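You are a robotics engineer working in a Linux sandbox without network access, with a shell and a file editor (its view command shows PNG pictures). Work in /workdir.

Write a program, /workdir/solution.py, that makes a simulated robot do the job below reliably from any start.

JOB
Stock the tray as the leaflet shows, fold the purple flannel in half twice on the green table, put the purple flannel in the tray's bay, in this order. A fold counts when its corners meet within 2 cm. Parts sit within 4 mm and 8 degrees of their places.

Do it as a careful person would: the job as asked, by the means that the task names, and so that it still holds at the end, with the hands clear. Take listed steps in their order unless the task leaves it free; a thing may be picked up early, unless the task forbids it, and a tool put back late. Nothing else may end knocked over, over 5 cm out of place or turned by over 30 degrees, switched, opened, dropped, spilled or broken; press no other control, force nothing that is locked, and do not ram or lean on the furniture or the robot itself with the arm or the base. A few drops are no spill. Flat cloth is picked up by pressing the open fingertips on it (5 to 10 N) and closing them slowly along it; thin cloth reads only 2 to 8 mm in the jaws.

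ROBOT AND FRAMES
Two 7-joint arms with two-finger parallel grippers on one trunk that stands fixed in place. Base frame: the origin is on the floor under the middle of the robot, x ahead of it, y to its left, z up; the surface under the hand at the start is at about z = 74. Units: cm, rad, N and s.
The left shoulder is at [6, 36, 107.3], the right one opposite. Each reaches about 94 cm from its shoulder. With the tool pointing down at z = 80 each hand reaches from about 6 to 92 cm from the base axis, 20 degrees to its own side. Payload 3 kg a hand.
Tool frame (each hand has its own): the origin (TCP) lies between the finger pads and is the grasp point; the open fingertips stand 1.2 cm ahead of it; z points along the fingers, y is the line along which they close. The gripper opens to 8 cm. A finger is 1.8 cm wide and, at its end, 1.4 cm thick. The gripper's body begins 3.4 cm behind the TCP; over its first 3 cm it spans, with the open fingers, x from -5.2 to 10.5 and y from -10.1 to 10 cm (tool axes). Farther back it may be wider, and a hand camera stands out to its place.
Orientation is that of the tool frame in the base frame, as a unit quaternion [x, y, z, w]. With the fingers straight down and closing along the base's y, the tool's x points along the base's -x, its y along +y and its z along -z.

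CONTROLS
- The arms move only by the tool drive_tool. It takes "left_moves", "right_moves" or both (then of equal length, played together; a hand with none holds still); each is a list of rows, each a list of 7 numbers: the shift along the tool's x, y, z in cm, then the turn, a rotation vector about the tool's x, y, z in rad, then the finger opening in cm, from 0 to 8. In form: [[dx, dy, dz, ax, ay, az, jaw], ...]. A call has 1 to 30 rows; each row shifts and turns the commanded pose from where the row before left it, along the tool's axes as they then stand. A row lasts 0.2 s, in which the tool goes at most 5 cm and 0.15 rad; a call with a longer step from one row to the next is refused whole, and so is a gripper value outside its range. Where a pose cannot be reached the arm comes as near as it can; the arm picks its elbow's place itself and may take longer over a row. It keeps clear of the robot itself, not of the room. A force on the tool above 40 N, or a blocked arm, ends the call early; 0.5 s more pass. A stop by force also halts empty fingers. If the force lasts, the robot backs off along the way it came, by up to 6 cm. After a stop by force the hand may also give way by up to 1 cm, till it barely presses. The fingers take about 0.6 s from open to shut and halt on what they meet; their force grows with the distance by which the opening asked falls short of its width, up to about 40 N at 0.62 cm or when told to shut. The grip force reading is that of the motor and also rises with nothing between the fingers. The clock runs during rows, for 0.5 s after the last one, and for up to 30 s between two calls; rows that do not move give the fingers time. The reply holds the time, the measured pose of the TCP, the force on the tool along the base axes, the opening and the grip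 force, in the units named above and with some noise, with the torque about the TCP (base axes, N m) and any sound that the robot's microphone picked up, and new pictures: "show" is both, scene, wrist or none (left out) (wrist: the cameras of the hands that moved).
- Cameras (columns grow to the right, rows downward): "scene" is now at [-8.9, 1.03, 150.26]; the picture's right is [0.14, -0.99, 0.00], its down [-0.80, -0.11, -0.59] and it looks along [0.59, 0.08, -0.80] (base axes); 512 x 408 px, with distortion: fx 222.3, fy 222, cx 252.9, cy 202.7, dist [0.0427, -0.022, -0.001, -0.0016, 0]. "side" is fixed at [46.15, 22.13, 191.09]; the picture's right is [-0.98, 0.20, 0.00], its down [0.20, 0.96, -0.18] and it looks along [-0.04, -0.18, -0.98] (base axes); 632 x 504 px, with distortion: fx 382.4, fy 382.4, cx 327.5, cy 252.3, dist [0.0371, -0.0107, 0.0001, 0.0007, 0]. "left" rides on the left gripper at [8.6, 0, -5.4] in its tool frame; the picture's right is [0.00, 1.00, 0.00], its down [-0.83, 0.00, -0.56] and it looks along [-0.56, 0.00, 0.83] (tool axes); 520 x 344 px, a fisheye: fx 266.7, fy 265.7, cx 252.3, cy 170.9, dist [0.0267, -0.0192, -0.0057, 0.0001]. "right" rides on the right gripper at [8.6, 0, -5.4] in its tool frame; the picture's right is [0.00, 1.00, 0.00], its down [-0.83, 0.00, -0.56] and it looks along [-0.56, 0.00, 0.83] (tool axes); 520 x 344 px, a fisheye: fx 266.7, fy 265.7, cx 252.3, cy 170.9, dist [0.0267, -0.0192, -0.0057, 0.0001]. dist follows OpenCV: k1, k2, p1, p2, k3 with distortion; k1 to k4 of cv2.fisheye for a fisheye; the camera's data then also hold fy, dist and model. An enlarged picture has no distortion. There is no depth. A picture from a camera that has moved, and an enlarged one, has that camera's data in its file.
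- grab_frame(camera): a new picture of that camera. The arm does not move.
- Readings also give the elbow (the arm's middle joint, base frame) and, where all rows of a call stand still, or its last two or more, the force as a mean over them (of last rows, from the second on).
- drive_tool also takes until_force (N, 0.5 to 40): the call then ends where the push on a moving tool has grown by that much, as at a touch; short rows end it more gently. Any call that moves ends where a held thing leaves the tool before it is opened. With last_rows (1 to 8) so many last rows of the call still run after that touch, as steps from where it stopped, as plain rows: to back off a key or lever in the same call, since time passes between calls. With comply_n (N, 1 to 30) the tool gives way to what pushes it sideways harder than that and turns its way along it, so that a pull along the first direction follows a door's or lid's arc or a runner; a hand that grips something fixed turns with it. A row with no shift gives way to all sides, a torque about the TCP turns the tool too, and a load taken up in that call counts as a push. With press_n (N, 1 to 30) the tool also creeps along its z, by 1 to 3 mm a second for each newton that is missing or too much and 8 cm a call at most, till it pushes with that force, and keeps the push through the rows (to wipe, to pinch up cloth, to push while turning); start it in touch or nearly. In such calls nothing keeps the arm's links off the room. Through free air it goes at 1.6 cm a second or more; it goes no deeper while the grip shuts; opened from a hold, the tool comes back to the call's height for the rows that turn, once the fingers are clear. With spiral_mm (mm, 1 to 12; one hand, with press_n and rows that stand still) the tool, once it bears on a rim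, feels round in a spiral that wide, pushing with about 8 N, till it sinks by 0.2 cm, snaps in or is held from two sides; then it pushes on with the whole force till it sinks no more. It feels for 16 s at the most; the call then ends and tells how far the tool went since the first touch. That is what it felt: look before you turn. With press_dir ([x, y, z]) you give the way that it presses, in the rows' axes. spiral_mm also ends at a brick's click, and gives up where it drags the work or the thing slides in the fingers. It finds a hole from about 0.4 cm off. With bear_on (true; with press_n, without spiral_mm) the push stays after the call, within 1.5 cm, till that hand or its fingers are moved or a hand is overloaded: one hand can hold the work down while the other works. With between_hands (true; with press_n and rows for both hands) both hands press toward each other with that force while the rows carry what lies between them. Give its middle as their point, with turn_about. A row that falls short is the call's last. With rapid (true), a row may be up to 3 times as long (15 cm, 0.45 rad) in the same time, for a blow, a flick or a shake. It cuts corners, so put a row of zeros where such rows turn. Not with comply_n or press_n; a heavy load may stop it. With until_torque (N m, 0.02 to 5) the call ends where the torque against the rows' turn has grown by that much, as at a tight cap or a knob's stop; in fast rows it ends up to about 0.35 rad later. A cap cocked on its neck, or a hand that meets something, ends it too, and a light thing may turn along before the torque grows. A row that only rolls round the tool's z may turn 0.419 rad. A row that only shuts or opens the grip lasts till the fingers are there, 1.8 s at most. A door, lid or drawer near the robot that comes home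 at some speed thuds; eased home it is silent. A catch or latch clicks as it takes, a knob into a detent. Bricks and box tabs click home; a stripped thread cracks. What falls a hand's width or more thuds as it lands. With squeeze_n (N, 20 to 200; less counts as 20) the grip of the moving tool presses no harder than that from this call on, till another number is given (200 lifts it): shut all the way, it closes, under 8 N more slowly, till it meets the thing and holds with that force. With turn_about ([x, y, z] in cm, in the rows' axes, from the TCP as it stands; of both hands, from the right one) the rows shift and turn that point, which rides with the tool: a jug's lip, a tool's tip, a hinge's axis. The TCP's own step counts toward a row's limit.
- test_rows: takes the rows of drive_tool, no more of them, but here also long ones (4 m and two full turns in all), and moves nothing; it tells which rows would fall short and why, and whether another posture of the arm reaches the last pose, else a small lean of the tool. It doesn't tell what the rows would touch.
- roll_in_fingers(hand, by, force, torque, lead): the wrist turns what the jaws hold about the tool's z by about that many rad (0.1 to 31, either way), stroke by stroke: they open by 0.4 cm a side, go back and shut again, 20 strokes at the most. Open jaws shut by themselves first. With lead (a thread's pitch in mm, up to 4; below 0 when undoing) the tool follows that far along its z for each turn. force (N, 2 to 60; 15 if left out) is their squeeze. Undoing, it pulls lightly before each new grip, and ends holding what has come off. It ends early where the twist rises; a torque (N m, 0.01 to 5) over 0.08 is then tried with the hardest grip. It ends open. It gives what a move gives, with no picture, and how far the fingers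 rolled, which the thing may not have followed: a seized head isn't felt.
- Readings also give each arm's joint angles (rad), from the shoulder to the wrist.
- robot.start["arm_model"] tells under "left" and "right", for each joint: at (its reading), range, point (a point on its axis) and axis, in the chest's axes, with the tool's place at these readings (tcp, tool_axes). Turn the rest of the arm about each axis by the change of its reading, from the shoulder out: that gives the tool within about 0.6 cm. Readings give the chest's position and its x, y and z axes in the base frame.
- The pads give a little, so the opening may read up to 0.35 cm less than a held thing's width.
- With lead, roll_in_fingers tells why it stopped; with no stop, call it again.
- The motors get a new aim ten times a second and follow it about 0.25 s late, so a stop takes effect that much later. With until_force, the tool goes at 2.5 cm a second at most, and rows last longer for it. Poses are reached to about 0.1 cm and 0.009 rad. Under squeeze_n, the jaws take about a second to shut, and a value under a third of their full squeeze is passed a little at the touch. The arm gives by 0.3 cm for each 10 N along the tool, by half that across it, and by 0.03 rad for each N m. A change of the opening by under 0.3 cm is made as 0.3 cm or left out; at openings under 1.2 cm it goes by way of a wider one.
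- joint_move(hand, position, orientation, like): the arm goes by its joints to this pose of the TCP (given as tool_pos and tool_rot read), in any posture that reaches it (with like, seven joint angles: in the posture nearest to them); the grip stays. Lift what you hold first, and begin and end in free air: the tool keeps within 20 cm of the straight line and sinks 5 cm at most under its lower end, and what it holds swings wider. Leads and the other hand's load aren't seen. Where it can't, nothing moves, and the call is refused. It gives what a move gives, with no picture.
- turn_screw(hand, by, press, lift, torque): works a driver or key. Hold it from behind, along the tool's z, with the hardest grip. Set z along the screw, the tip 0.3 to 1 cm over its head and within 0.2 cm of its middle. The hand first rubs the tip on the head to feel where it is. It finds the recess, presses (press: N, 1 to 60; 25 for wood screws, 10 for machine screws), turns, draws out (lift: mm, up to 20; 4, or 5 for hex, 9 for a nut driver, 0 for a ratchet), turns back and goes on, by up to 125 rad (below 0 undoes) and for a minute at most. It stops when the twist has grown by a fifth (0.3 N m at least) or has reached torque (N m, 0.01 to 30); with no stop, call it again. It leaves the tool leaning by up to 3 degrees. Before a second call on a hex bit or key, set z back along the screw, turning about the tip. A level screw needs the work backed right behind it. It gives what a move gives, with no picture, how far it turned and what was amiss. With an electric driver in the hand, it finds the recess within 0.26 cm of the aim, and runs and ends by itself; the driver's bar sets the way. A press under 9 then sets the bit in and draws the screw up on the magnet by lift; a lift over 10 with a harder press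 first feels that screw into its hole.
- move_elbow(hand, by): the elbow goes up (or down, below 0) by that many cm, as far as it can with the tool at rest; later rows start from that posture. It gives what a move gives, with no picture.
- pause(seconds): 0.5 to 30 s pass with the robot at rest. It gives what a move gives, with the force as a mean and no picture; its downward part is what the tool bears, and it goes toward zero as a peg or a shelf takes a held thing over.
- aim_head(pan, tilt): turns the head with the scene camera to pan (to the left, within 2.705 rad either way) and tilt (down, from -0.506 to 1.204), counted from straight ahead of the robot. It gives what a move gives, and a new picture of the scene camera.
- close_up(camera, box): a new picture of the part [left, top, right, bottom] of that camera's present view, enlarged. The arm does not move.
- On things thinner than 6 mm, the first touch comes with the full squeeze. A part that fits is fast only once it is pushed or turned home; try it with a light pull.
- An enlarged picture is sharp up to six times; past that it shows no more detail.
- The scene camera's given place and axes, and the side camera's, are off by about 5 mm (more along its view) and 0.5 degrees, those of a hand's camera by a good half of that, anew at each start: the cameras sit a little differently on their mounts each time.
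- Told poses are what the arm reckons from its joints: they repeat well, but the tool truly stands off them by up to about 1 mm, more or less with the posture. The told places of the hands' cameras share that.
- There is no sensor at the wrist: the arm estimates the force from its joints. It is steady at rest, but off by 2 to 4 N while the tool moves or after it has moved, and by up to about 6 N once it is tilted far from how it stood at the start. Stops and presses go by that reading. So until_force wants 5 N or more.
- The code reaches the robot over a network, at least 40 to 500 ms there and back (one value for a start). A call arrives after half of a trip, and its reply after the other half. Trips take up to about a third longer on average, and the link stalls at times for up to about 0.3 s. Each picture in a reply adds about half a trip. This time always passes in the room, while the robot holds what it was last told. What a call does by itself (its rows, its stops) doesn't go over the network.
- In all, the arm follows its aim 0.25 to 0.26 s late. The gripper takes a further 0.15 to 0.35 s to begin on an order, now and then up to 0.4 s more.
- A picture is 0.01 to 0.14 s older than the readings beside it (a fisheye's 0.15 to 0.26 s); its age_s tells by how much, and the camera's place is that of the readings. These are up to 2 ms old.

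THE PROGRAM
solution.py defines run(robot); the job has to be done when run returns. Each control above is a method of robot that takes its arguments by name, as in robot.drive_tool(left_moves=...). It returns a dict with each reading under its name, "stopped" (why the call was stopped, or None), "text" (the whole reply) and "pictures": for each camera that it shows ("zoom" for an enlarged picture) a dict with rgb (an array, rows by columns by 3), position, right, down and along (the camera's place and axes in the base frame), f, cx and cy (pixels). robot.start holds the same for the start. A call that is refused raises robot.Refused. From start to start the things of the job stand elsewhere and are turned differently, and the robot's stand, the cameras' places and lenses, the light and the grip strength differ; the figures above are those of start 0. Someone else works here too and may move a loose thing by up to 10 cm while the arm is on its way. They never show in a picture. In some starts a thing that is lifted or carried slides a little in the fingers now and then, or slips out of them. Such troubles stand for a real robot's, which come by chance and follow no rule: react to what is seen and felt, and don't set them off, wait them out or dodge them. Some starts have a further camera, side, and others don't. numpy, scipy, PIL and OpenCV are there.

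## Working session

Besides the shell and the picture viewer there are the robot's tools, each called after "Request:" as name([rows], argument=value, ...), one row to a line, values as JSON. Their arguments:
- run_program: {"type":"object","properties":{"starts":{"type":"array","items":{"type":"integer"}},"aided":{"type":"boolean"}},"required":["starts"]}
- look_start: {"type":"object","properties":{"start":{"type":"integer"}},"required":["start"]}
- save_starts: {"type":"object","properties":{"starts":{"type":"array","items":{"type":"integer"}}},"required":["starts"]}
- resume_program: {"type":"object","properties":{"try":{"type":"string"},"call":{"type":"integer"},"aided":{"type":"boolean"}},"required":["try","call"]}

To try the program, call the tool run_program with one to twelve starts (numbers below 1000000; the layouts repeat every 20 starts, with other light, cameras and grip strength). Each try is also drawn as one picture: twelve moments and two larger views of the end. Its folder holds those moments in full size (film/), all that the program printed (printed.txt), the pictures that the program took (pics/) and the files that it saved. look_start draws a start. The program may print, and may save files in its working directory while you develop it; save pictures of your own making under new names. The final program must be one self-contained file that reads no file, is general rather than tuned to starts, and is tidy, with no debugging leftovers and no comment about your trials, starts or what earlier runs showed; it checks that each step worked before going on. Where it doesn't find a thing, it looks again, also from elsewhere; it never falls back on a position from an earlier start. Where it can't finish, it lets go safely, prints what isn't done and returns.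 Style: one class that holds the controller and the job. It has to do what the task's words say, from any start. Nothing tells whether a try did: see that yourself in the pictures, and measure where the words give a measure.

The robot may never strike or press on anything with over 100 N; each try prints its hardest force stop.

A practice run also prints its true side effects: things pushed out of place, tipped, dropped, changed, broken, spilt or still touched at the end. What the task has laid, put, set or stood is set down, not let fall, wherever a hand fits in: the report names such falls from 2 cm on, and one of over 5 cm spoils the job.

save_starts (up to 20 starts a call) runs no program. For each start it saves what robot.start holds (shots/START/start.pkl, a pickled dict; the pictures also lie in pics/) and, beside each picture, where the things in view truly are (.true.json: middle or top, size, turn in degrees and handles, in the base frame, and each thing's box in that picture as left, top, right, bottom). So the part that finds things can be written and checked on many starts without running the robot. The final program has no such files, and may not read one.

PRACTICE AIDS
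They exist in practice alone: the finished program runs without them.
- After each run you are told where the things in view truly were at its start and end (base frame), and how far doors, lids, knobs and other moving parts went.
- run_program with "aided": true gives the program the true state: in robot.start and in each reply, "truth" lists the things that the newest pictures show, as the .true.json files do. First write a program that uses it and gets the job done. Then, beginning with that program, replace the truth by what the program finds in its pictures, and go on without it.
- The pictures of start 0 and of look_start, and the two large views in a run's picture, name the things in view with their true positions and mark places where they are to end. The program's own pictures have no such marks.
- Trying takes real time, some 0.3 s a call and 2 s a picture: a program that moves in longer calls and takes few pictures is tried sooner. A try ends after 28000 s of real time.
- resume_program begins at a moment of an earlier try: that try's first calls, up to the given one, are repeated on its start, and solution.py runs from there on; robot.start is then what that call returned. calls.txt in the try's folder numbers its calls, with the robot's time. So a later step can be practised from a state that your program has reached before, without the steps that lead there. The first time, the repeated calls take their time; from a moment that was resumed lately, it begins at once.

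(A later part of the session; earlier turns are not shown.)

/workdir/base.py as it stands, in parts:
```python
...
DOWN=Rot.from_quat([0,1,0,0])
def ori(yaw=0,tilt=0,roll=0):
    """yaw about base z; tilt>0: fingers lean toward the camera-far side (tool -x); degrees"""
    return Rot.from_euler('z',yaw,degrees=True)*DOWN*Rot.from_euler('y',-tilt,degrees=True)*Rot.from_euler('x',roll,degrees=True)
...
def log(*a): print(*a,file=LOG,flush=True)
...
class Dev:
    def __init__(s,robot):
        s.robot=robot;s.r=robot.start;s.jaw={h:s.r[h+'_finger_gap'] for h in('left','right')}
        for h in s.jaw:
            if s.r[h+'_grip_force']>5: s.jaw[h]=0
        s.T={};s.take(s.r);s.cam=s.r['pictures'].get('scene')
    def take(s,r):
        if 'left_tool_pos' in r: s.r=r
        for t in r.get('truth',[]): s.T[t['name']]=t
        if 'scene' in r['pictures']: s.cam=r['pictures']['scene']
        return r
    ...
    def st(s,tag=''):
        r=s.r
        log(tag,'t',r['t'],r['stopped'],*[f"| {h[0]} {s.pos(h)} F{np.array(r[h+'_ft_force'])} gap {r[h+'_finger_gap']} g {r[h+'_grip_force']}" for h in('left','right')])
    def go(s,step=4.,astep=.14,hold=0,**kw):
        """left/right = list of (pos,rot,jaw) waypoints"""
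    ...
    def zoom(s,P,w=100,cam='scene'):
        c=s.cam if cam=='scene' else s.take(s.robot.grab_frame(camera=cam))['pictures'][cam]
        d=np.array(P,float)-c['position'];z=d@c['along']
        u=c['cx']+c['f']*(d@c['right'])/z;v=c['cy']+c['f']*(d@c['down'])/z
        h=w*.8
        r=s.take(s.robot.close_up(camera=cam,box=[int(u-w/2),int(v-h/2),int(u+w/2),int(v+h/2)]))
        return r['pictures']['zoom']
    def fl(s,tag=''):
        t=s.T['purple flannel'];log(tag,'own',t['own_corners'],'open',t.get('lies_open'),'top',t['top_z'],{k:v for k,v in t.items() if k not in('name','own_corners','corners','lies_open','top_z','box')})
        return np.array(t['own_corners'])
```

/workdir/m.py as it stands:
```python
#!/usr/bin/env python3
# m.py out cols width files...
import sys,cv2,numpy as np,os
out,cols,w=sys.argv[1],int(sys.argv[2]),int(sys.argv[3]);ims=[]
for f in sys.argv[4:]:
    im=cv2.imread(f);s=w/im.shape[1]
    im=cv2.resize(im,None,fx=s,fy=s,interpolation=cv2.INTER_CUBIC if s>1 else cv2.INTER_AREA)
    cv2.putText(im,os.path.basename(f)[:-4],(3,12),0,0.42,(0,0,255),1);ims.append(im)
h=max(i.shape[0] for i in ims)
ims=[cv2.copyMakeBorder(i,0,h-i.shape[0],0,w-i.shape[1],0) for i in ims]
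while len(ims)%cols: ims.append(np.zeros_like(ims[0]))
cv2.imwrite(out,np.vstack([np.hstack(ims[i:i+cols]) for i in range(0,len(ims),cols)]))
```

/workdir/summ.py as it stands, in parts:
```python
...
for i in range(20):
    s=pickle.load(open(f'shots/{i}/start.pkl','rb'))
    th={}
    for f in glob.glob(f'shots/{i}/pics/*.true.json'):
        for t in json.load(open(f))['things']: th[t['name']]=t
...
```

```bash
cd /workdir; d=$(ls -d runs/* | tail -1); ls $d $d/pics | grep -v json | tr '\n' ' '; cat $d/calls.txt | cut -c1-150; cat $d/log.txt
```

```text
runs/004_start0: calls.txt film film.png log.txt pics printed.txt solution.py  runs/004_start0/pics: 000_left.png 000_right.png 000_scene.png 000_side.png 002_scene.png 003_right.png 004_right.png 007_zoom.png 008_right.png 009_right.png 010_zoom.png 011_right.png 011_scene.png 012_zoom.png 014_zoom.png 1 3.6 s drive_tool
2 5.1 s aim_head
3 7.9 s drive_tool
4 9.6 s drive_tool
5 18.5 s drive_tool
6 18.6 s close_up
7 18.8 s grab_frame
8 20.2 s drive_tool
9 20.4 s close_up
10 23.9 s drive_tool
11 24.1 s close_up
12 26.8 s pause
13 26.9 s close_up
 own [[45.9, -31.4, 74.3], [48.0, -47.5, 74.4], [53.7, -43.0, 75.0], [59.5, -22.6, 74.3]] open 0.39 top 79.1 {'centre': [51.2, -33.7, 75.5]}
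above t 7.9 None | l [ 35.07  65.01 112.05] F[-0.5  0.2 -0.6] gap 8.0 g 0.2 | r [ 48.44 -45.5   76.96] F[ 0.2 -0.2  1. ] gap 4.0 g 0.1
touch t 9.6 stopped in row 5 (right hand): the force on the tool changed by as much as was asked; the commanded pose now lies on the row's line, as far along as the tool got | l [ 35.05  65.03 112.05] F[-0.5  0.5 -0.2] gap 8.0 g 0.1 | r [ 48.44 -45.63  75.63] F[ 0.8 -1.8  2. ] gap 4.0 g 0.1
pinch t 18.5 None | l [ 35.06  65.03 112.04] F[ 0.1  0.5 -1.4] gap 8.0 g 0.1 | r [ 48.48 -45.57  75.55] F[0.5 0.3 7.6] gap 0.54 g 7.8
t: 18.5
left_tool_pos: [35.06, 65.03, 112.04]
left_tool_rot: [0.0, 1.0, 0.0, 0.0]
left_ft_force: [0.1, 0.5, -1.4]
left_mean force: [-0.03, 0.51, -1.07]
left_ft_torque: [-0.11, -0.06, -0.04]
left_finger_gap: 8.0
left_grip_force: 0.1
left_joint angles: [-0.237, -0.517, -0.475, 2.398, -0.244, 1.22, -0.574]
left_elbow: [-3.9, 37.51, 138.4]
right_tool_pos: [48.48, -45.57, 75.55]
right_tool_rot: [0.112, 0.994, 0.003, 0.0]
right_ft_force: [0.5, 0.3, 7.6]
right_mean force: [0.59, -0.38, 6.91]
right_ft_torque: [-0.01, 0.2, 0.14]
right_finger_gap: 0.54
right_grip_force: 7.8
right_joint angles: [-0.154, 0.421, -0.042, 2.557, 0.145, 0.166, -0.11]
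right_elbow: [26.09, -39.51, 132.78]
right joints allow a turn about the tool's z of: [2.967, -4.538]
chest position: [-0.01, 0.02, 107.31]
chest axes: [[1.0, 0.0, 0.0001], [0.0, 1.0, -0.0001], [-0.0001, 0.0001, 1.0]]
head pan, tilt: [-0.4, 0.85]
lift t 20.2 None | l [ 35.08  65.01 112.05] F[ 0.   0.5 -0.5] gap 8.0 g 0.0 | r [ 48.39 -45.55  81.73] F[-0.7 -0.5 -1.2] gap 0.51 g 7.2
 own [[45.9, -31.4, 74.3], [48.4, -45.7, 80.5], [55.2, -43.8, 77.1], [59.5, -22.6, 74.3]] open 0.41 top 81.1 {'centre': [51.0, -34.2, 75.9]}
lift t 23.9 None | l [ 35.07  65.01 112.06] F[ 0.2  0.1 -0.6] gap 8.0 g 0.0 | r [ 51.99 -34.86 122.01] F[ 1.1 -1.3 -1. ] gap 0.51 g 7.0
 own [[50.3, -35.7, 94.6], [52.0, -35.0, 120.7], [53.1, -29.8, 94.8], [52.9, -33.9, 80.9]] open 0.14 top 121.3 {'centre': [52.0, -34.3, 100.8]}
 own [[52.6, -38.9, 95.0], [52.0, -35.0, 120.7], [58.0, -30.7, 94.9], [53.7, -31.9, 81.1]] open 0.15 top 121.3 {'centre': [52.1, -34.9, 100.8]}
```

```bash
cd /workdir; d=runs/004_start0/pics; python3 m.py v/a.png 3 480 $d/003_right.png $d/008_right.png $d/009_right.png $d/007_zoom.png $d/010_zoom.png $d/014_zoom.png $d/011_right.png
```

```text
(no output)
```

View /workdir/v/a.png

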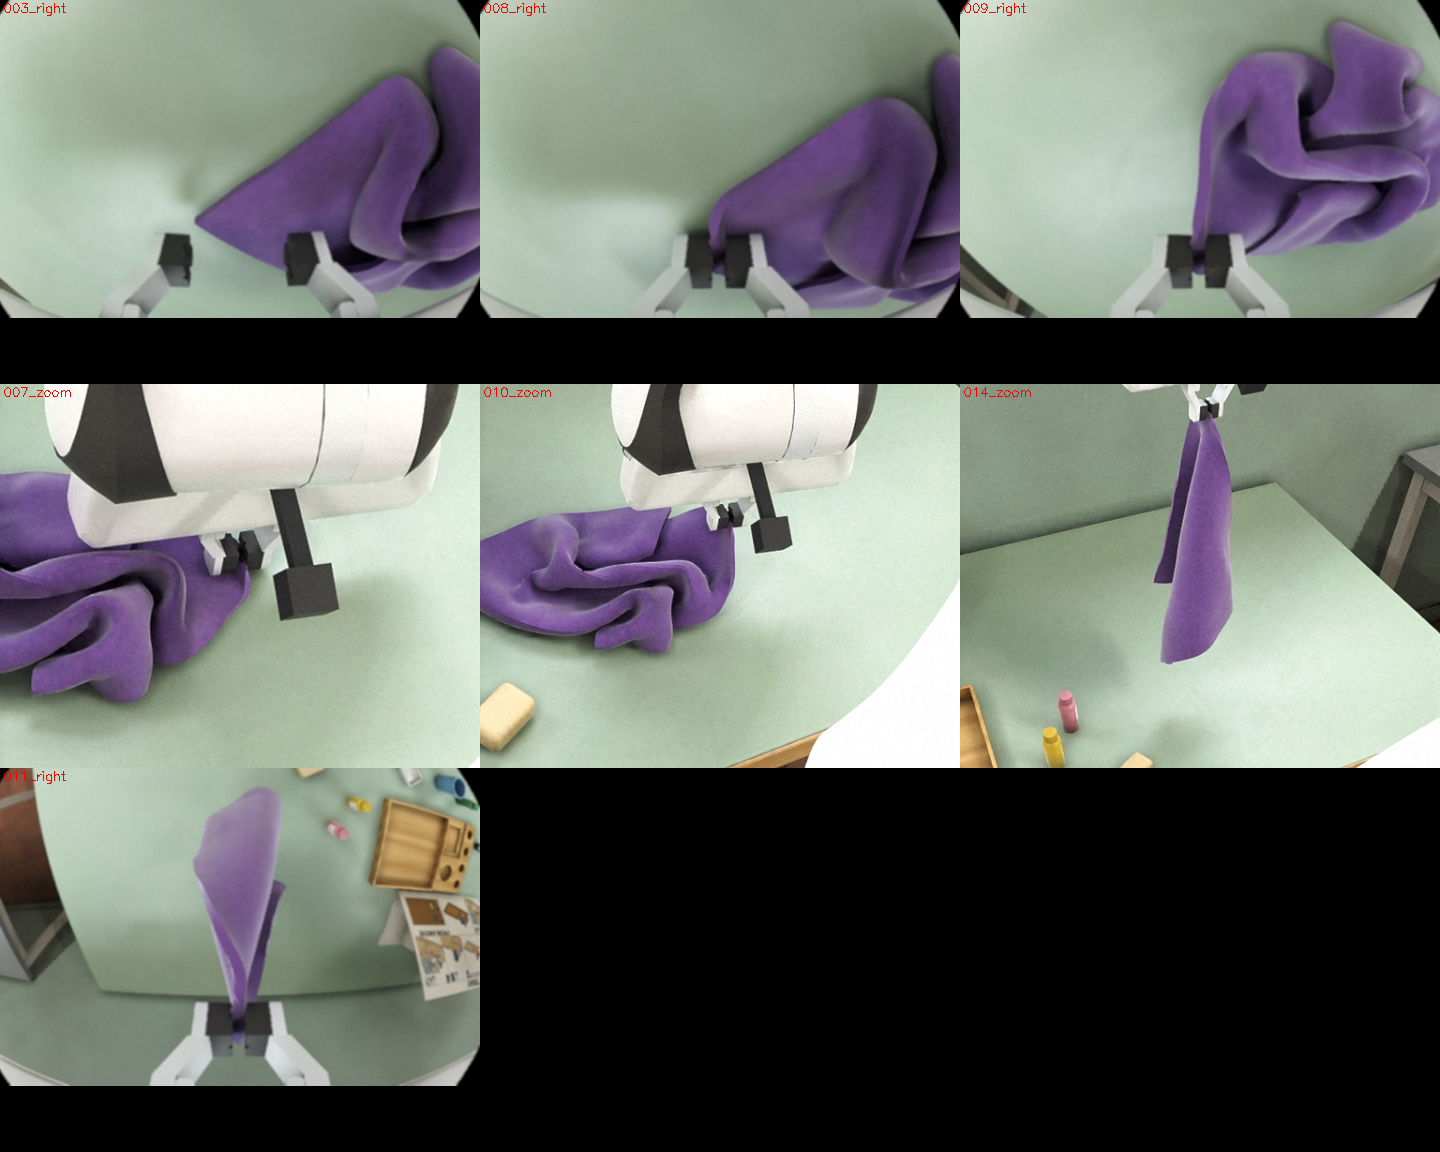

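```bash
cd /workdir; ls -l --time-style=full-iso runs/004_start0/pics/*.png runs/004_start0/* solution.py | awk '{print $7,$9}' | head -40; ps aux | head -20; cat runs/004_start0/pics/007_zoom.json
```

```text
00:00:00.000000000 runs/004_start0/calls.txt
00:00:00.000000000 runs/004_start0/film.png
16:14:08.698380910 runs/004_start0/log.txt
00:00:00.000000000 runs/004_start0/pics/000_left.png
00:00:00.000000000 runs/004_start0/pics/000_right.png
00:00:00.000000000 runs/004_start0/pics/000_scene.png
00:00:00.000000000 runs/004_start0/pics/000_side.png
00:00:00.000000000 runs/004_start0/pics/002_scene.png
00:00:00.000000000 runs/004_start0/pics/003_right.png
00:00:00.000000000 runs/004_start0/pics/004_right.png
00:00:00.000000000 runs/004_start0/pics/007_zoom.png
00:00:00.000000000 runs/004_start0/pics/008_right.png
00:00:00.000000000 runs/004_start0/pics/009_right.png
00:00:00.000000000 runs/004_start0/pics/010_zoom.png
00:00:00.000000000 runs/004_start0/pics/011_right.png
00:00:00.000000000 runs/004_start0/pics/011_scene.png
00:00:00.000000000 runs/004_start0/pics/012_zoom.png
00:00:00.000000000 runs/004_start0/pics/014_zoom.png
16:12:44.818377845 runs/004_start0/printed.txt
16:12:44.299282113 runs/004_start0/solution.py
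16:12:13.488400719 solution.py
 
 
 
00:00:00.000000000 00_0s.png
00:00:00.000000000 01_0s.png
00:00:00.000000000 02_5s.png
00:00:00.000000000 03_5s.png
00:00:00.000000000 04_5s.png
00:00:00.000000000 05_18s.png
00:00:00.000000000 06_18s.png
00:00:00.000000000 07_24s.png
00:00:00.000000000 08_24s.png
00:00:00.000000000 09_24s.png
00:00:00.000000000 10_27s.png
00:00:00.000000000 11_27s.png
 
 
 
00:00:00.000000000 000_left.json
USER       PID %CPU %MEM    VSZ   RSS TTY      STAT START   TIME COMMAND
root         1  0.3  0.3  64716 12624 ?        S<Ll 15:55   0:04 /process_api --firecracker-init --addr 0.0.0.0:2024 --max-ws-buffer-size 32768 --block-local-connections --log-vsock-port 5002 --control-vsock-port 5001 --listen-vsock-port 2024 --tcp-readiness-only --auth-required
root         2  0.0  0.0      0     0 ?        S    15:55   0:00 [kthreadd]
root         3  0.0  0.0      0     0 ?        S    15:55   0:00 [pool_workqueue_release]
root         4  0.0  0.0      0     0 ?        I<   15:55   0:00 [kworker/R-rcu_gp]
root         5  0.0  0.0      0     0 ?        I<   15:55   0:00 [kworker/R-sync_wq]
root         6  0.0  0.0      0     0 ?        I<   15:55   0:00 [kworker/R-kvfree_rcu_reclaim]
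root         7  0.0  0.0      0     0 ?        I<   15:55   0:00 [kworker/R-slub_flushwq]
root         8  0.0  0.0      0     0 ?        I<   15:55   0:00 [kworker/R-netns]
root         9  0.0  0.0      0     0 ?        I    15:55   0:00 [kworker/0:0-virtio_vsock]
root        10  0.0  0.0      0     0 ?        I<   15:55   0:00 [kworker/0:0H-kblockd]
root        13  0.0  0.0      0     0 ?        I<   15:55   0:00 [kworker/R-mm_percpu_wq]
root        14  0.0  0.0      0     0 ?        S    15:55   0:00 [ksoftirqd/0]
root        15  0.0  0.0      0     0 ?        I    15:55   0:00 [rcu_preempt]
root        16  0.0  0.0      0     0 ?        S    15:55   0:00 [rcu_exp_par_gp_kthread_worker/0]
root        17  0.0  0.0      0     0 ?        S    15:55   0:00 [rcu_exp_gp_kthread_worker]
root        18  0.0  0.0      0     0 ?        S    15:55   0:00 [migration/0]
root        19  0.0  0.0      0     0 ?        I<   15:55   0:00 [kworker/R-vmap_drain]
root        20  0.0  0.0      0     0 ?        I<   15:55   0:00 [kworker/R-vmap_drain_helpers]
root        21  0.0  0.0      0     0 ?        S    15:55   0:00 [cpuhp/0]
{"position": [-8.99, -3.11, 150.92], "right": [-0.3891, -0.9212, 0.0001], "down": [-0.6918, 0.2922, -0.6603], "along": [0.6083, -0.257, -0.751], "f": 1897.2, "cx": -43.1, "cy": 236.3, "age_s": 0.052}
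```

```bash
cd /workdir; cat > cam.py <<'E'
import numpy as np,cv2,json
def project(c,P):
    P=np.asarray(P,float);d=P-c['position'];x=d@c['right'];y=d@c['down'];z=d@c['along']
    k=c.get('dist');fy=c.get('fy',c['f'])
    if c.get('model')=='fisheye':
        r=np.hypot(x,y)+1e-9;t=np.arctan2(r,z);t2=t*t
        s=t*(1+t2*(k[0]+t2*(k[1]+t2*(k[2]+t2*k[3]))))/r;a,b=x*s,y*s
    else:
        a,b=x/z,y/z
        if k is not None:
            r2=a*a+b*b;g=1+r2*(k[0]+r2*(k[1]+r2*k[4]))
            a,b=a*g+2*k[2]*a*b+k[3]*(r2+2*a*a),b*g+k[2]*(r2+2*b*b)+2*k[3]*a*b
    return np.stack([c['cx']+c['f']*a,c['cy']+fy*b],-1)
def load(p):
    p=p.replace('.png','')
    c={k:np.array(v) if isinstance(v,list) else v for k,v in json.load(open(p+'.json')).items()}
    c['rgb']=cv2.imread(p+'.png')[:,:,::-1].copy();return c
def top(c,ctr,half,z,res=10):
    """top view, x up, y left"""
    hx,hy=(half,half) if np.isscalar(half) else half
    X,Y=np.meshgrid(ctr[0]+hx-np.arange(int(2*hx*res))/res,ctr[1]+hy-np.arange(int(2*hy*res))/res,indexing='ij')
    uv=project(c,np.stack([X,Y,X*0+z],-1)).astype(np.float32)
    return cv2.remap(c['rgb'],uv[...,0],uv[...,1],cv2.INTER_CUBIC)
E
python3 - <<'E'
import pickle,json,cv2,numpy as np,glob
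from cam import *
ims=[]
for i in range(20):
    s=pickle.load(open(f'shots/{i}/start.pkl','rb'))
    th={}
    for f in glob.glob(f'shots/{i}/pics/*.true.json'):
        for t in json.load(open(f))['things']: th[t['name']]=t
    t=th['purple flannel'];c=t['centre']
    best=None
    for cam in('side','scene'):
        im=top(s['pictures'][cam],c,18,74.5,8);n=((im[...,2].astype(int)-im[...,1]>15)).sum()*(1.25 if cam=='side' else 1)
        if best is None or n>best[0]:best=(n,im)
    im=best[1][:,:,::-1].copy()
    for k,p in enumerate(t['own_corners']):
        q=(int((c[1]+18-p[1])*8),int((c[0]+18-p[0])*8));cv2.circle(im,q,3,(0,255,255),-1);cv2.putText(im,f'{k}:{p[2]-74:.1f}',q,0,.4,(0,0,255),1)
    cv2.putText(im,str(i),(3,15),0,.6,(0,0,0),1);ims.append(im)
cv2.imwrite('v/a.png',np.vstack([np.hstack(ims[i:i+5]) for i in range(0,20,5)]))
E
```

```text
(no output)
```

View /workdir/v/a.png

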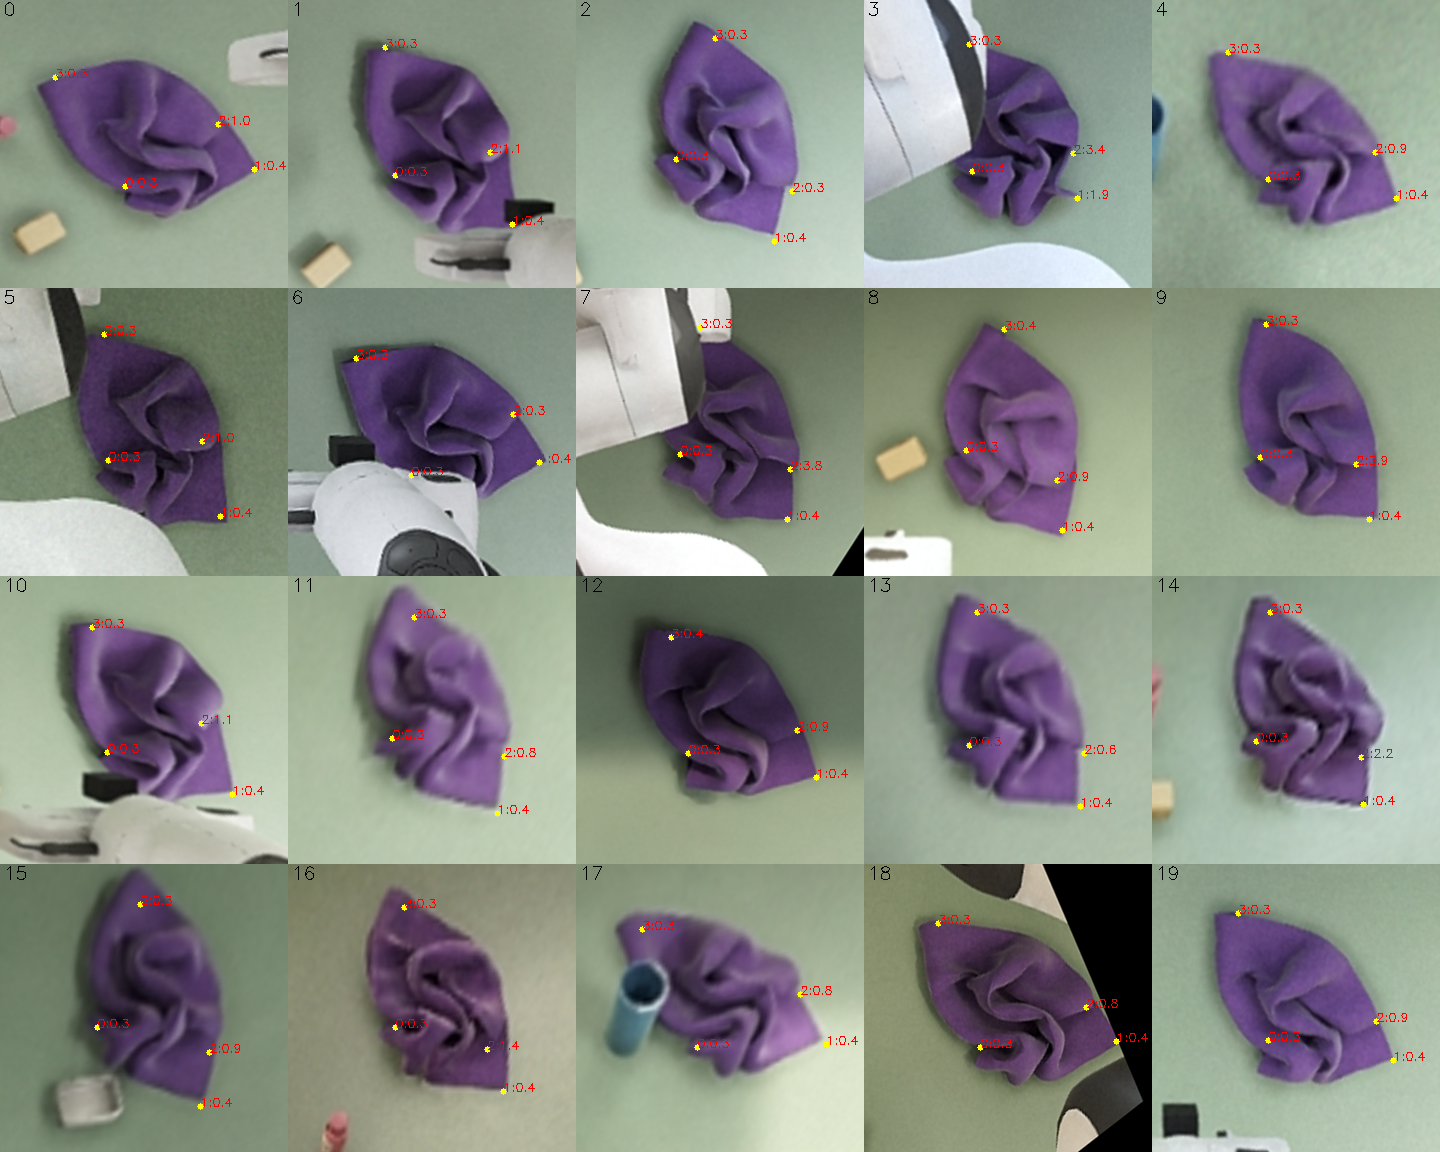

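```bash
cd /workdir; cat > e2.py <<'E'
def run(robot):
    s=Dev(robot)
    s.take(robot.aim_head(pan=-0.4,tilt=0.85))
    s.go(right=([48.4,-45.6,78],),step=2)
    s.go(right=([40,-72,78],),step=2);s.st('drag')
    s.zoom([46,-52,74],180);s.fl();s.take(robot.grab_frame(camera='side'))
    for k,(yaw,a,b) in enumerate([(0,[66,-22],[66,-62]),(0,[66,-62],[66,-22]),(0,[85,-45],[45,-45]),(0,[50,-45],[86,-45])]):
        a=np.array(a,float);b=np.array(b,float)
        s.go(right=([*a,118],ori(yaw)),step=3,hold=8);s.fl('hang')
        s.go(right=[([*(a+(b-a)*.1),112],),([*b,78],)],step=2);s.st('lay')
        s.zoom([*(a+b)/2,74],180);s.fl();s.take(robot.grab_frame(camera='side'))
E
cat base.py e2.py > solution.py
```

```text
(no output)
```

Request:
resume_program(try="004_start0", call=5, aided=true)

```text
start 0: the program ran to its end; ended at 73 s after 22 calls; force stops 0; side effects: hk face cloth is still touched; picture: runs/005_start0/film.png
truly, at the start (base frame, cm): little green bottle middle [38.7, 25.9, 78.0], turned 131.0 degrees; little pink bottle middle [53.0, -13.8, 78.0], turned 29.0 degrees; little black bottle middle [50.1, 39.7, 78.0], turned -39.0 degrees; little yellow bottle middle [46.9, -9.5, 78.0], turned 63.0 degrees; blue tumbler middle [36.1, 17.1, 78.0], turned -81.0 degrees; soap dish middle [35.9, 4.8, 75.0], turned 129.0 degrees; guest soap middle [40.2, -19.8, 75.2], turned 29.0 degrees; purple flannel middle [51.2, -33.7, 75.5], its own corners [[45.9, -31.4, 74.3], [48.0, -47.5, 74.4], [53.7, -43.0, 75.0], [59.5, -22.6, 74.3]], 39% lying open; green table top [68.4, -10.0, 74.0], turned -90.0 degrees; tray's bay top [55.4, 9.9, 74.6], turned -90.0 degrees; welcome tray middle [55.4, 17.0, 75.4], turned -90.0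 degrees; leaflet middle [77.8, 30.3, 87.3], turned -90.0 degrees
truly, at the end (base frame, cm): little green bottle middle [38.7, 25.9, 78.0], turned 131.0 degrees; little pink bottle middle [53.0, -13.8, 78.0], turned 29.0 degrees; little black bottle middle [50.1, 39.7, 78.0], turned -39.0 degrees; little yellow bottle middle [46.9, -9.5, 78.0], turned 63.0 degrees; blue tumbler middle [36.1, 17.1, 78.0], turned -81.0 degrees; soap dish middle [35.9, 4.8, 75.0], turned 129.0 degrees; guest soap middle [40.2, -19.8, 75.2], turned 29.0 degrees; purple flannel middle [69.9, -43.9, 75.0], its own corners [[59.2, -43.7, 74.8], [85.9, -45.3, 76.7], [69.8, -40.3, 74.3], [51.2, -45.3, 74.6]], 49% lying open; green table top [68.4, -10.0, 74.0], turned -90.0 degrees; tray's bay top [55.4, 9.9, 74.6], turned -90.0 degrees
```

```bash
cd /workdir; d=$(ls -d runs/* | tail -1); cat $d/log.txt;  python3 m.py v/a.png 3 500 $d/pics/*zoom.png $(ls $d/pics/*side.png | tail -5)
```

```text
drag t 24.1 None | l [ 35.07  65.04 112.04] F[-0.5  0.  -1.3] gap 8.0 g 0.1 | r [ 39.91 -71.93  78.1 ] F[ 0.4 -0.5  0.5] gap 0.51 g 7.3
 own [[37.5, -49.1, 74.3], [39.9, -72.1, 76.7], [64.2, -59.3, 74.3], [52.2, -38.2, 74.3]] open 0.79 top 78.0 {'centre': [45.2, -54.9, 74.7]}
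hang own [[66.3, -25.4, 90.8], [66.2, -22.2, 116.6], [68.1, -14.4, 91.3], [65.5, -21.0, 77.0]] open 0.14 top 117.2 {'centre': [66.2, -21.5, 96.7]}
lay t 38.5 None | l [ 35.06  65.04 112.04] F[ 0.1 -0.2 -0.8] gap 8.0 g 0.0 | r [ 65.99 -61.99  78.05] F[ 0.2 -0.6  0.7] gap 0.51 g 6.6
 own [[60.5, -46.2, 74.3], [66.0, -62.2, 76.6], [74.7, -44.5, 74.4], [64.3, -30.0, 74.3]] open 0.51 top 77.9 {'centre': [65.9, -44.2, 75.3]}
hang own [[66.0, -66.2, 90.8], [66.0, -62.1, 116.5], [70.7, -57.1, 90.9], [64.9, -61.0, 76.9]] open 0.15 top 117.2 {'centre': [65.8, -62.2, 96.6]}
lay t 50.3 None | l [ 35.06  65.02 112.05] F[-0.6  0.9 -0.6] gap 8.0 g 0.2 | r [ 66.06 -22.15  77.88] F[ 1.  -0.6 -0.4] gap 0.51 g 7.3
 own [[61.9, -46.3, 75.4], [66.1, -22.3, 76.5], [74.5, -47.6, 74.8], [60.0, -50.7, 74.4]] open 0.34 top 78.4 {'centre': [66.2, -39.9, 75.7]}
hang own [[78.6, -45.0, 84.4], [82.0, -41.7, 110.7], [86.4, -36.1, 85.0], [80.0, -43.0, 74.3]] open 0.15 top 111.4 {'centre': [81.8, -41.3, 90.9]}
lay t 60.7 None | l [ 35.06  65.03 112.04] F[-1.7 -0.3  0.1] gap 8.0 g 0.0 | r [ 45.08 -45.17  77.88] F[ 0.8 -0.4  0.5] gap 0.51 g 7.1
 own [[61.0, -48.2, 74.3], [45.2, -45.3, 76.5], [70.8, -39.8, 76.1], [79.2, -42.2, 74.3]] open 0.46 top 77.2 {'centre': [62.6, -43.7, 75.2]}
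hang own [[50.4, -49.0, 90.8], [50.1, -45.2, 116.7], [52.1, -37.4, 91.5], [49.8, -45.2, 77.0]] open 0.14 top 117.4 {'centre': [50.2, -44.9, 96.8]}
lay t 72.5 None | l [ 35.07  65.02 112.05] F[-0.1  0.  -1.9] gap 8.0 g 0.2 | r [ 85.73 -45.12  78.  ] F[ 0.2 -0.6 -1.2] gap 0.51 g 7.8
 own [[59.2, -43.7, 74.8], [85.9, -45.3, 76.6], [69.8, -40.3, 74.3], [51.2, -45.3, 74.6]] open 0.49 top 77.3 {'centre': [69.8, -43.9, 75.0]}
```

View /workdir/v/a.png

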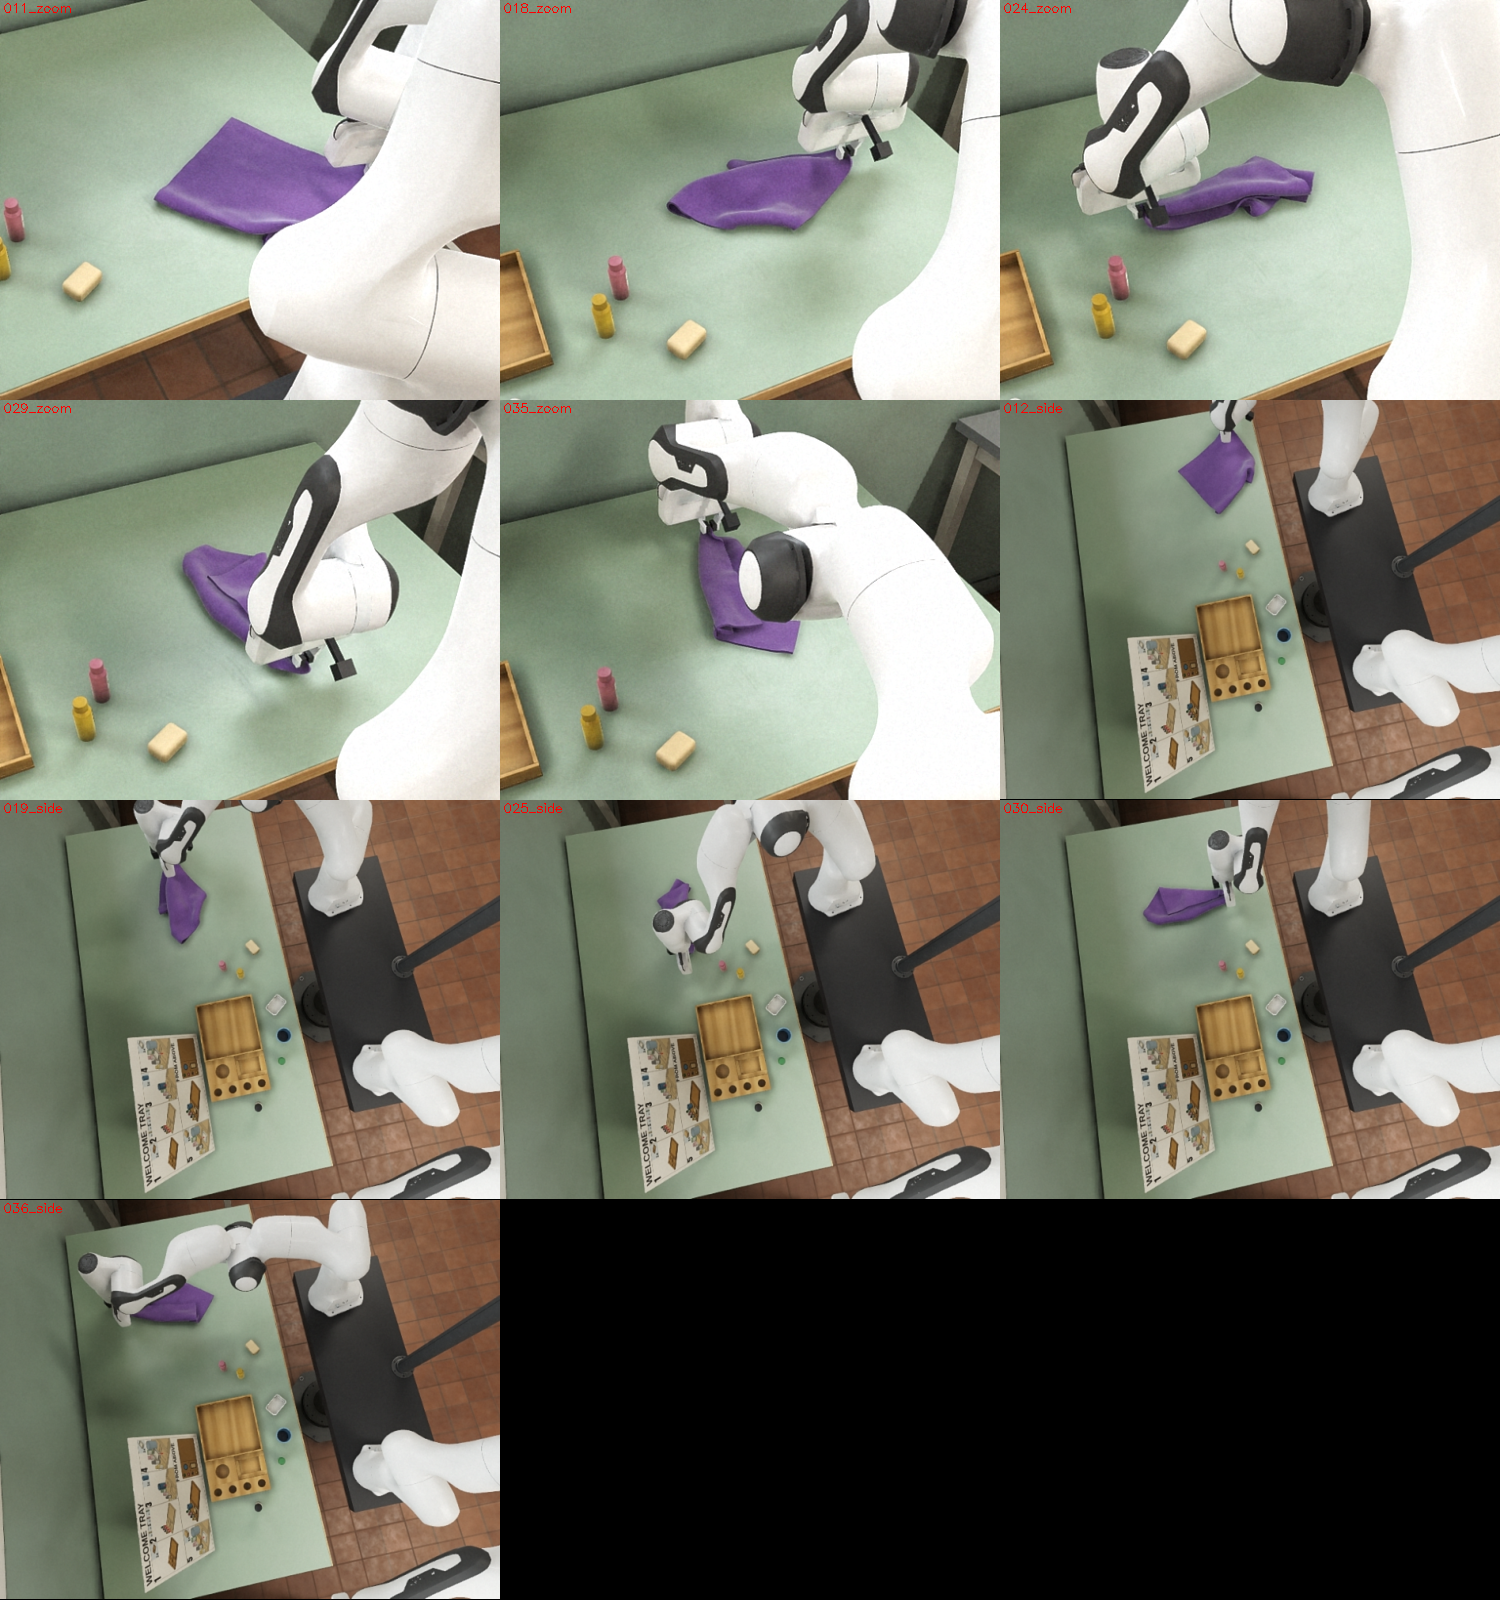

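```bash
cd /workdir; cat >> base.py <<'E'
def unit(v): v=np.array(v,float);return v/np.linalg.norm(v)
def P(xy,z): return np.array([xy[0],xy[1],z],float)
def ang(v): return np.degrees(np.arctan2(v[1],v[0]))
def wrap(a,c=0,p=360): return (a-c+p/2)%p-p/2+c
def grab(s,G,op=3.5,z=75.35):
    """G: hand -> (xy,yaw)"""
    s.go(**{h:[(P(g,88),ori(y),op),(P(g,77.5),)] for h,(g,y) in G.items()})
    s.go(step=.7,hold=1,**{h:(P(g,z),ori(y)) for h,(g,y) in G.items()});s.st('press')
    s.go(**{h:[(P(g,z+.001*(k%2)),ori(y),j) for k,j in enumerate(np.r_[np.linspace(op,0,6)[1:],0,0])] for h,(g,y) in G.items()});s.st('shut')
E
cat > e3.py <<'E'
def run(robot):
    s=Dev(robot)
    s.go(left=([40,40,108],DOWN,8),right=([45,-55,105],DOWN,8))
    s.take(robot.aim_head(pan=-0.3,tilt=0.85))
    C=s.fl()[:,:2];m=np.array(s.T['purple flannel']['centre'])[:2]
    d=unit(m-C[1]);g=C[1]+d*1.5
    grab(s,{'right':(g,wrap(ang(d)-90,0,180))})
    e=np.array([g[0]-3,max(g[1]-26,-66)])
    s.go(right=[(P(g,77),),(P(e,77),)],step=2,hold=1);s.st('drag')
    s.go(right=[(None,None,4),(P(e,76.9),),(P(e,77),),(P(e,100),)],show='wrist');C=s.fl()[:,:2];m=np.array(s.T['purple flannel']['centre'])[:2]
    d=unit(m-C[2]);g=C[2]+d*1.5
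    y=wrap(ang(d)-90,0,180)
    grab(s,{'right':(g,y)})
    e=np.array([66,-5]);y2=y+wrap(ang(g-e)-ang(d))*.7
    s.go(right=[(P(g,77),),(P(g-d*5,77),),(P(e,77),ori(y2))],step=2,hold=1);s.st('drag')
    s.go(right=[(None,None,4),(P(e,76.9),),(P(e,77),),(P(e,100),),([50,-55,105],DOWN)],show='both');C=s.fl()[:,:2]
    s.zoom([55,-25,74],180)
    t=unit(C[1]-C[2]);n=np.array([-t[1],t[0]]);n*=np.sign(n@(C.mean(0)-C[1]))
    G={'left':(C[2]+t*1.3+n*1.3,ang(t)),'right':(C[1]-t*1.3+n*1.3,ang(-t))}
    log(G)
    grab(s,G)
    w=np.linalg.norm(G['left'][0]-G['right'][0])
    s.go(left=(P(G['left'][0],80),),right=(P(G['right'][0],80),),step=2)
    s.go(left=([62,-3,107],ori(-90)),right=([62,-3-w,107],ori(90)),step=2.5,hold=4,show='both');s.st('hang');s.fl()
    s.zoom([62,-15,92],160)
E
cat base.py e3.py > solution.py
```

```text
(no output)
```

Request:
run_program(starts=[6], aided=true)

```text
start 6: the program ran to its end; ended at 51 s after 21 calls; force stops 0; side effects: none; picture: runs/006_start6/film.png
truly, at the start (base frame, cm): little green bottle middle [43.8, 15.6, 78.0], turned 133.0 degrees; little pink bottle middle [43.4, 50.2, 78.0], turned -17.0 degrees; little black bottle middle [45.4, 57.9, 78.0], turned 121.0 degrees; little yellow bottle middle [42.5, 38.5, 78.0], turned -16.0 degrees; blue tumbler middle [39.0, 27.2, 78.0], turned -111.0 degrees; soap dish middle [52.8, 7.6, 75.0], turned -112.0 degrees; guest soap middle [41.6, 1.8, 75.2], turned -121.0 degrees; purple flannel middle [54.8, -29.4, 75.6], its own corners [[49.4, -26.8, 74.3], [51.0, -42.8, 74.4], [57.0, -39.6, 74.3], [64.0, -19.9, 74.3]], 39% lying open; green table top [73.4, 5.0, 74.0], turned -90.0 degrees; tray's bay top [60.4, 24.8, 74.6], turned -90.0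 degrees; welcome tray middle [60.4, 32.0, 75.4], turned -90.0 degrees
truly, at the end (base frame, cm): little green bottle middle [43.8, 15.6, 78.0], turned 133.0 degrees; little pink bottle middle [43.4, 50.2, 78.0], turned -17.0 degrees; little black bottle middle [45.4, 57.9, 78.0], turned 121.0 degrees; little yellow bottle middle [42.5, 38.5, 78.0], turned -16.0 degrees; blue tumbler middle [39.0, 27.2, 78.0], turned -111.0 degrees; soap dish middle [52.8, 7.6, 75.0], turned -112.0 degrees; guest soap middle [41.6, 1.8, 75.2], turned -121.0 degrees; purple flannel middle [57.0, -46.6, 74.7], its own corners [[43.7, -42.8, 74.3], [56.7, -66.6, 74.4], [75.8, -44.6, 74.3], [63.1, -32.5, 74.7]], 81% lying open; green table top [73.4, 5.0, 74.0], turned -90.0 degrees; tray's bay top [60.4, 24.8, 74.6], turned -90.0 degrees
```

```bash
cd /workdir; d=$(ls -d runs/* | tail -1); cat $d/log.txt; tail -3 $d/calls.txt; python3 m.py v/a.png 3 500 $(ls $d/pics/*.png | grep -v 000_ | tail -n +2)
```

```text
 own [[49.4, -26.8, 74.3], [51.0, -42.8, 74.4], [57.0, -39.6, 74.3], [64.0, -19.9, 74.3]] open 0.39 top 79.4 {'centre': [54.8, -29.4, 75.6]}
press t 8.2 None | l [ 39.97  40.05 107.96] F[ 1.9 -0.1  0.1] gap 8.0 g 0.2 | r [ 51.53 -41.24  75.57] F[-1.4 -1.5  7.8] gap 3.48 g 0.1
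shut t 10.9 None | l [ 39.96  40.06 107.96] F[ 1.8 -0.1  0.1] gap 8.0 g 0.0 | r [ 51.51 -41.29  75.57] F[ 2.1 -0.4  9.7] gap 0.36 g 33.2
drag t 14.5 None | l [ 39.97  40.03 107.97] F[ 1.6 -0.3  0. ] gap 8.0 g 0.1 | r [ 48.21 -66.08  76.51] F[2.4 2.4 2.4] gap 0.36 g 32.3
 own [[44.1, -42.4, 74.3], [47.9, -68.0, 74.4], [71.4, -51.0, 74.3], [57.8, -30.6, 74.3]] open 0.81 top 77.7 {'centre': [52.1, -47.9, 74.6]}
press t 22.6 None | l [ 39.97  40.07 107.95] F[ 1.1 -1.5 -0.4] gap 8.0 g 0.1 | r [ 70.03 -50.75  75.64] F[0.9 0.4 5.1] gap 3.46 g 0.1
shut t 24.8 None | l [ 39.96  40.08 107.95] F[ 1.1 -1.6 -0.4] gap 8.0 g 0.0 | r [ 69.95 -50.76  75.58] F[-2.4 -0.2 11.5] gap 0.28 g 39.8
drag t 27.3 stopped in row 10 (right hand): the held thing left the tool; the commanded pose is now the measured one | l [ 39.97  40.05 107.96] F[ 1.2 -2.2 -0.1] gap 8.0 g 0.0 | r [ 72.74 -41.36  76.47] F[1.3 0.6 1.5] gap 0.0 g 22.9
 own [[43.7, -42.8, 74.3], [56.7, -66.6, 74.4], [75.8, -44.6, 74.3], [63.1, -32.5, 74.7]] open 0.81 top 77.7 {'centre': [57.0, -46.6, 74.7]}
{'left': (array([ 73.97, -44.73]), np.float64(-130.96392131896698)), 'right': (array([ 56.57, -64.77]), np.float64(49.03607868103302))}
press t 43.3 None | l [ 64.03 -19.61  93.75] F[ 0.8 -1.4  1.1] gap 3.56 g 0.0 | r [ 54.62 -62.12  92.29] F[2.  0.7 1.2] gap 3.5 g 0.0
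shut t 44.6 None | l [ 64.03 -19.66  93.61] F[ 1.1 -2.2  0.9] gap 2.84 g 0.1 | r [ 54.86 -62.41  90.41] F[-0.1  1.3  0.6] gap 2.8 g 0.1
hang t 50.5 None | l [ 62.    -2.99 107.02] F[ 1.  -1.2  0. ] gap 0.0 g 27.3 | r [ 61.92 -29.44 106.83] F[0.9 1.1 0.7] gap 0.0 g 31.4
 own [[43.7, -42.8, 74.3], [56.7, -66.6, 74.4], [75.8, -44.6, 74.3], [63.1, -32.5, 74.7]] open 0.81 top 77.7 {'centre': [57.0, -46.6, 74.7]}
19 45.9 s drive_tool
20 50.5 s drive_tool
21 50.7 s close_up
```

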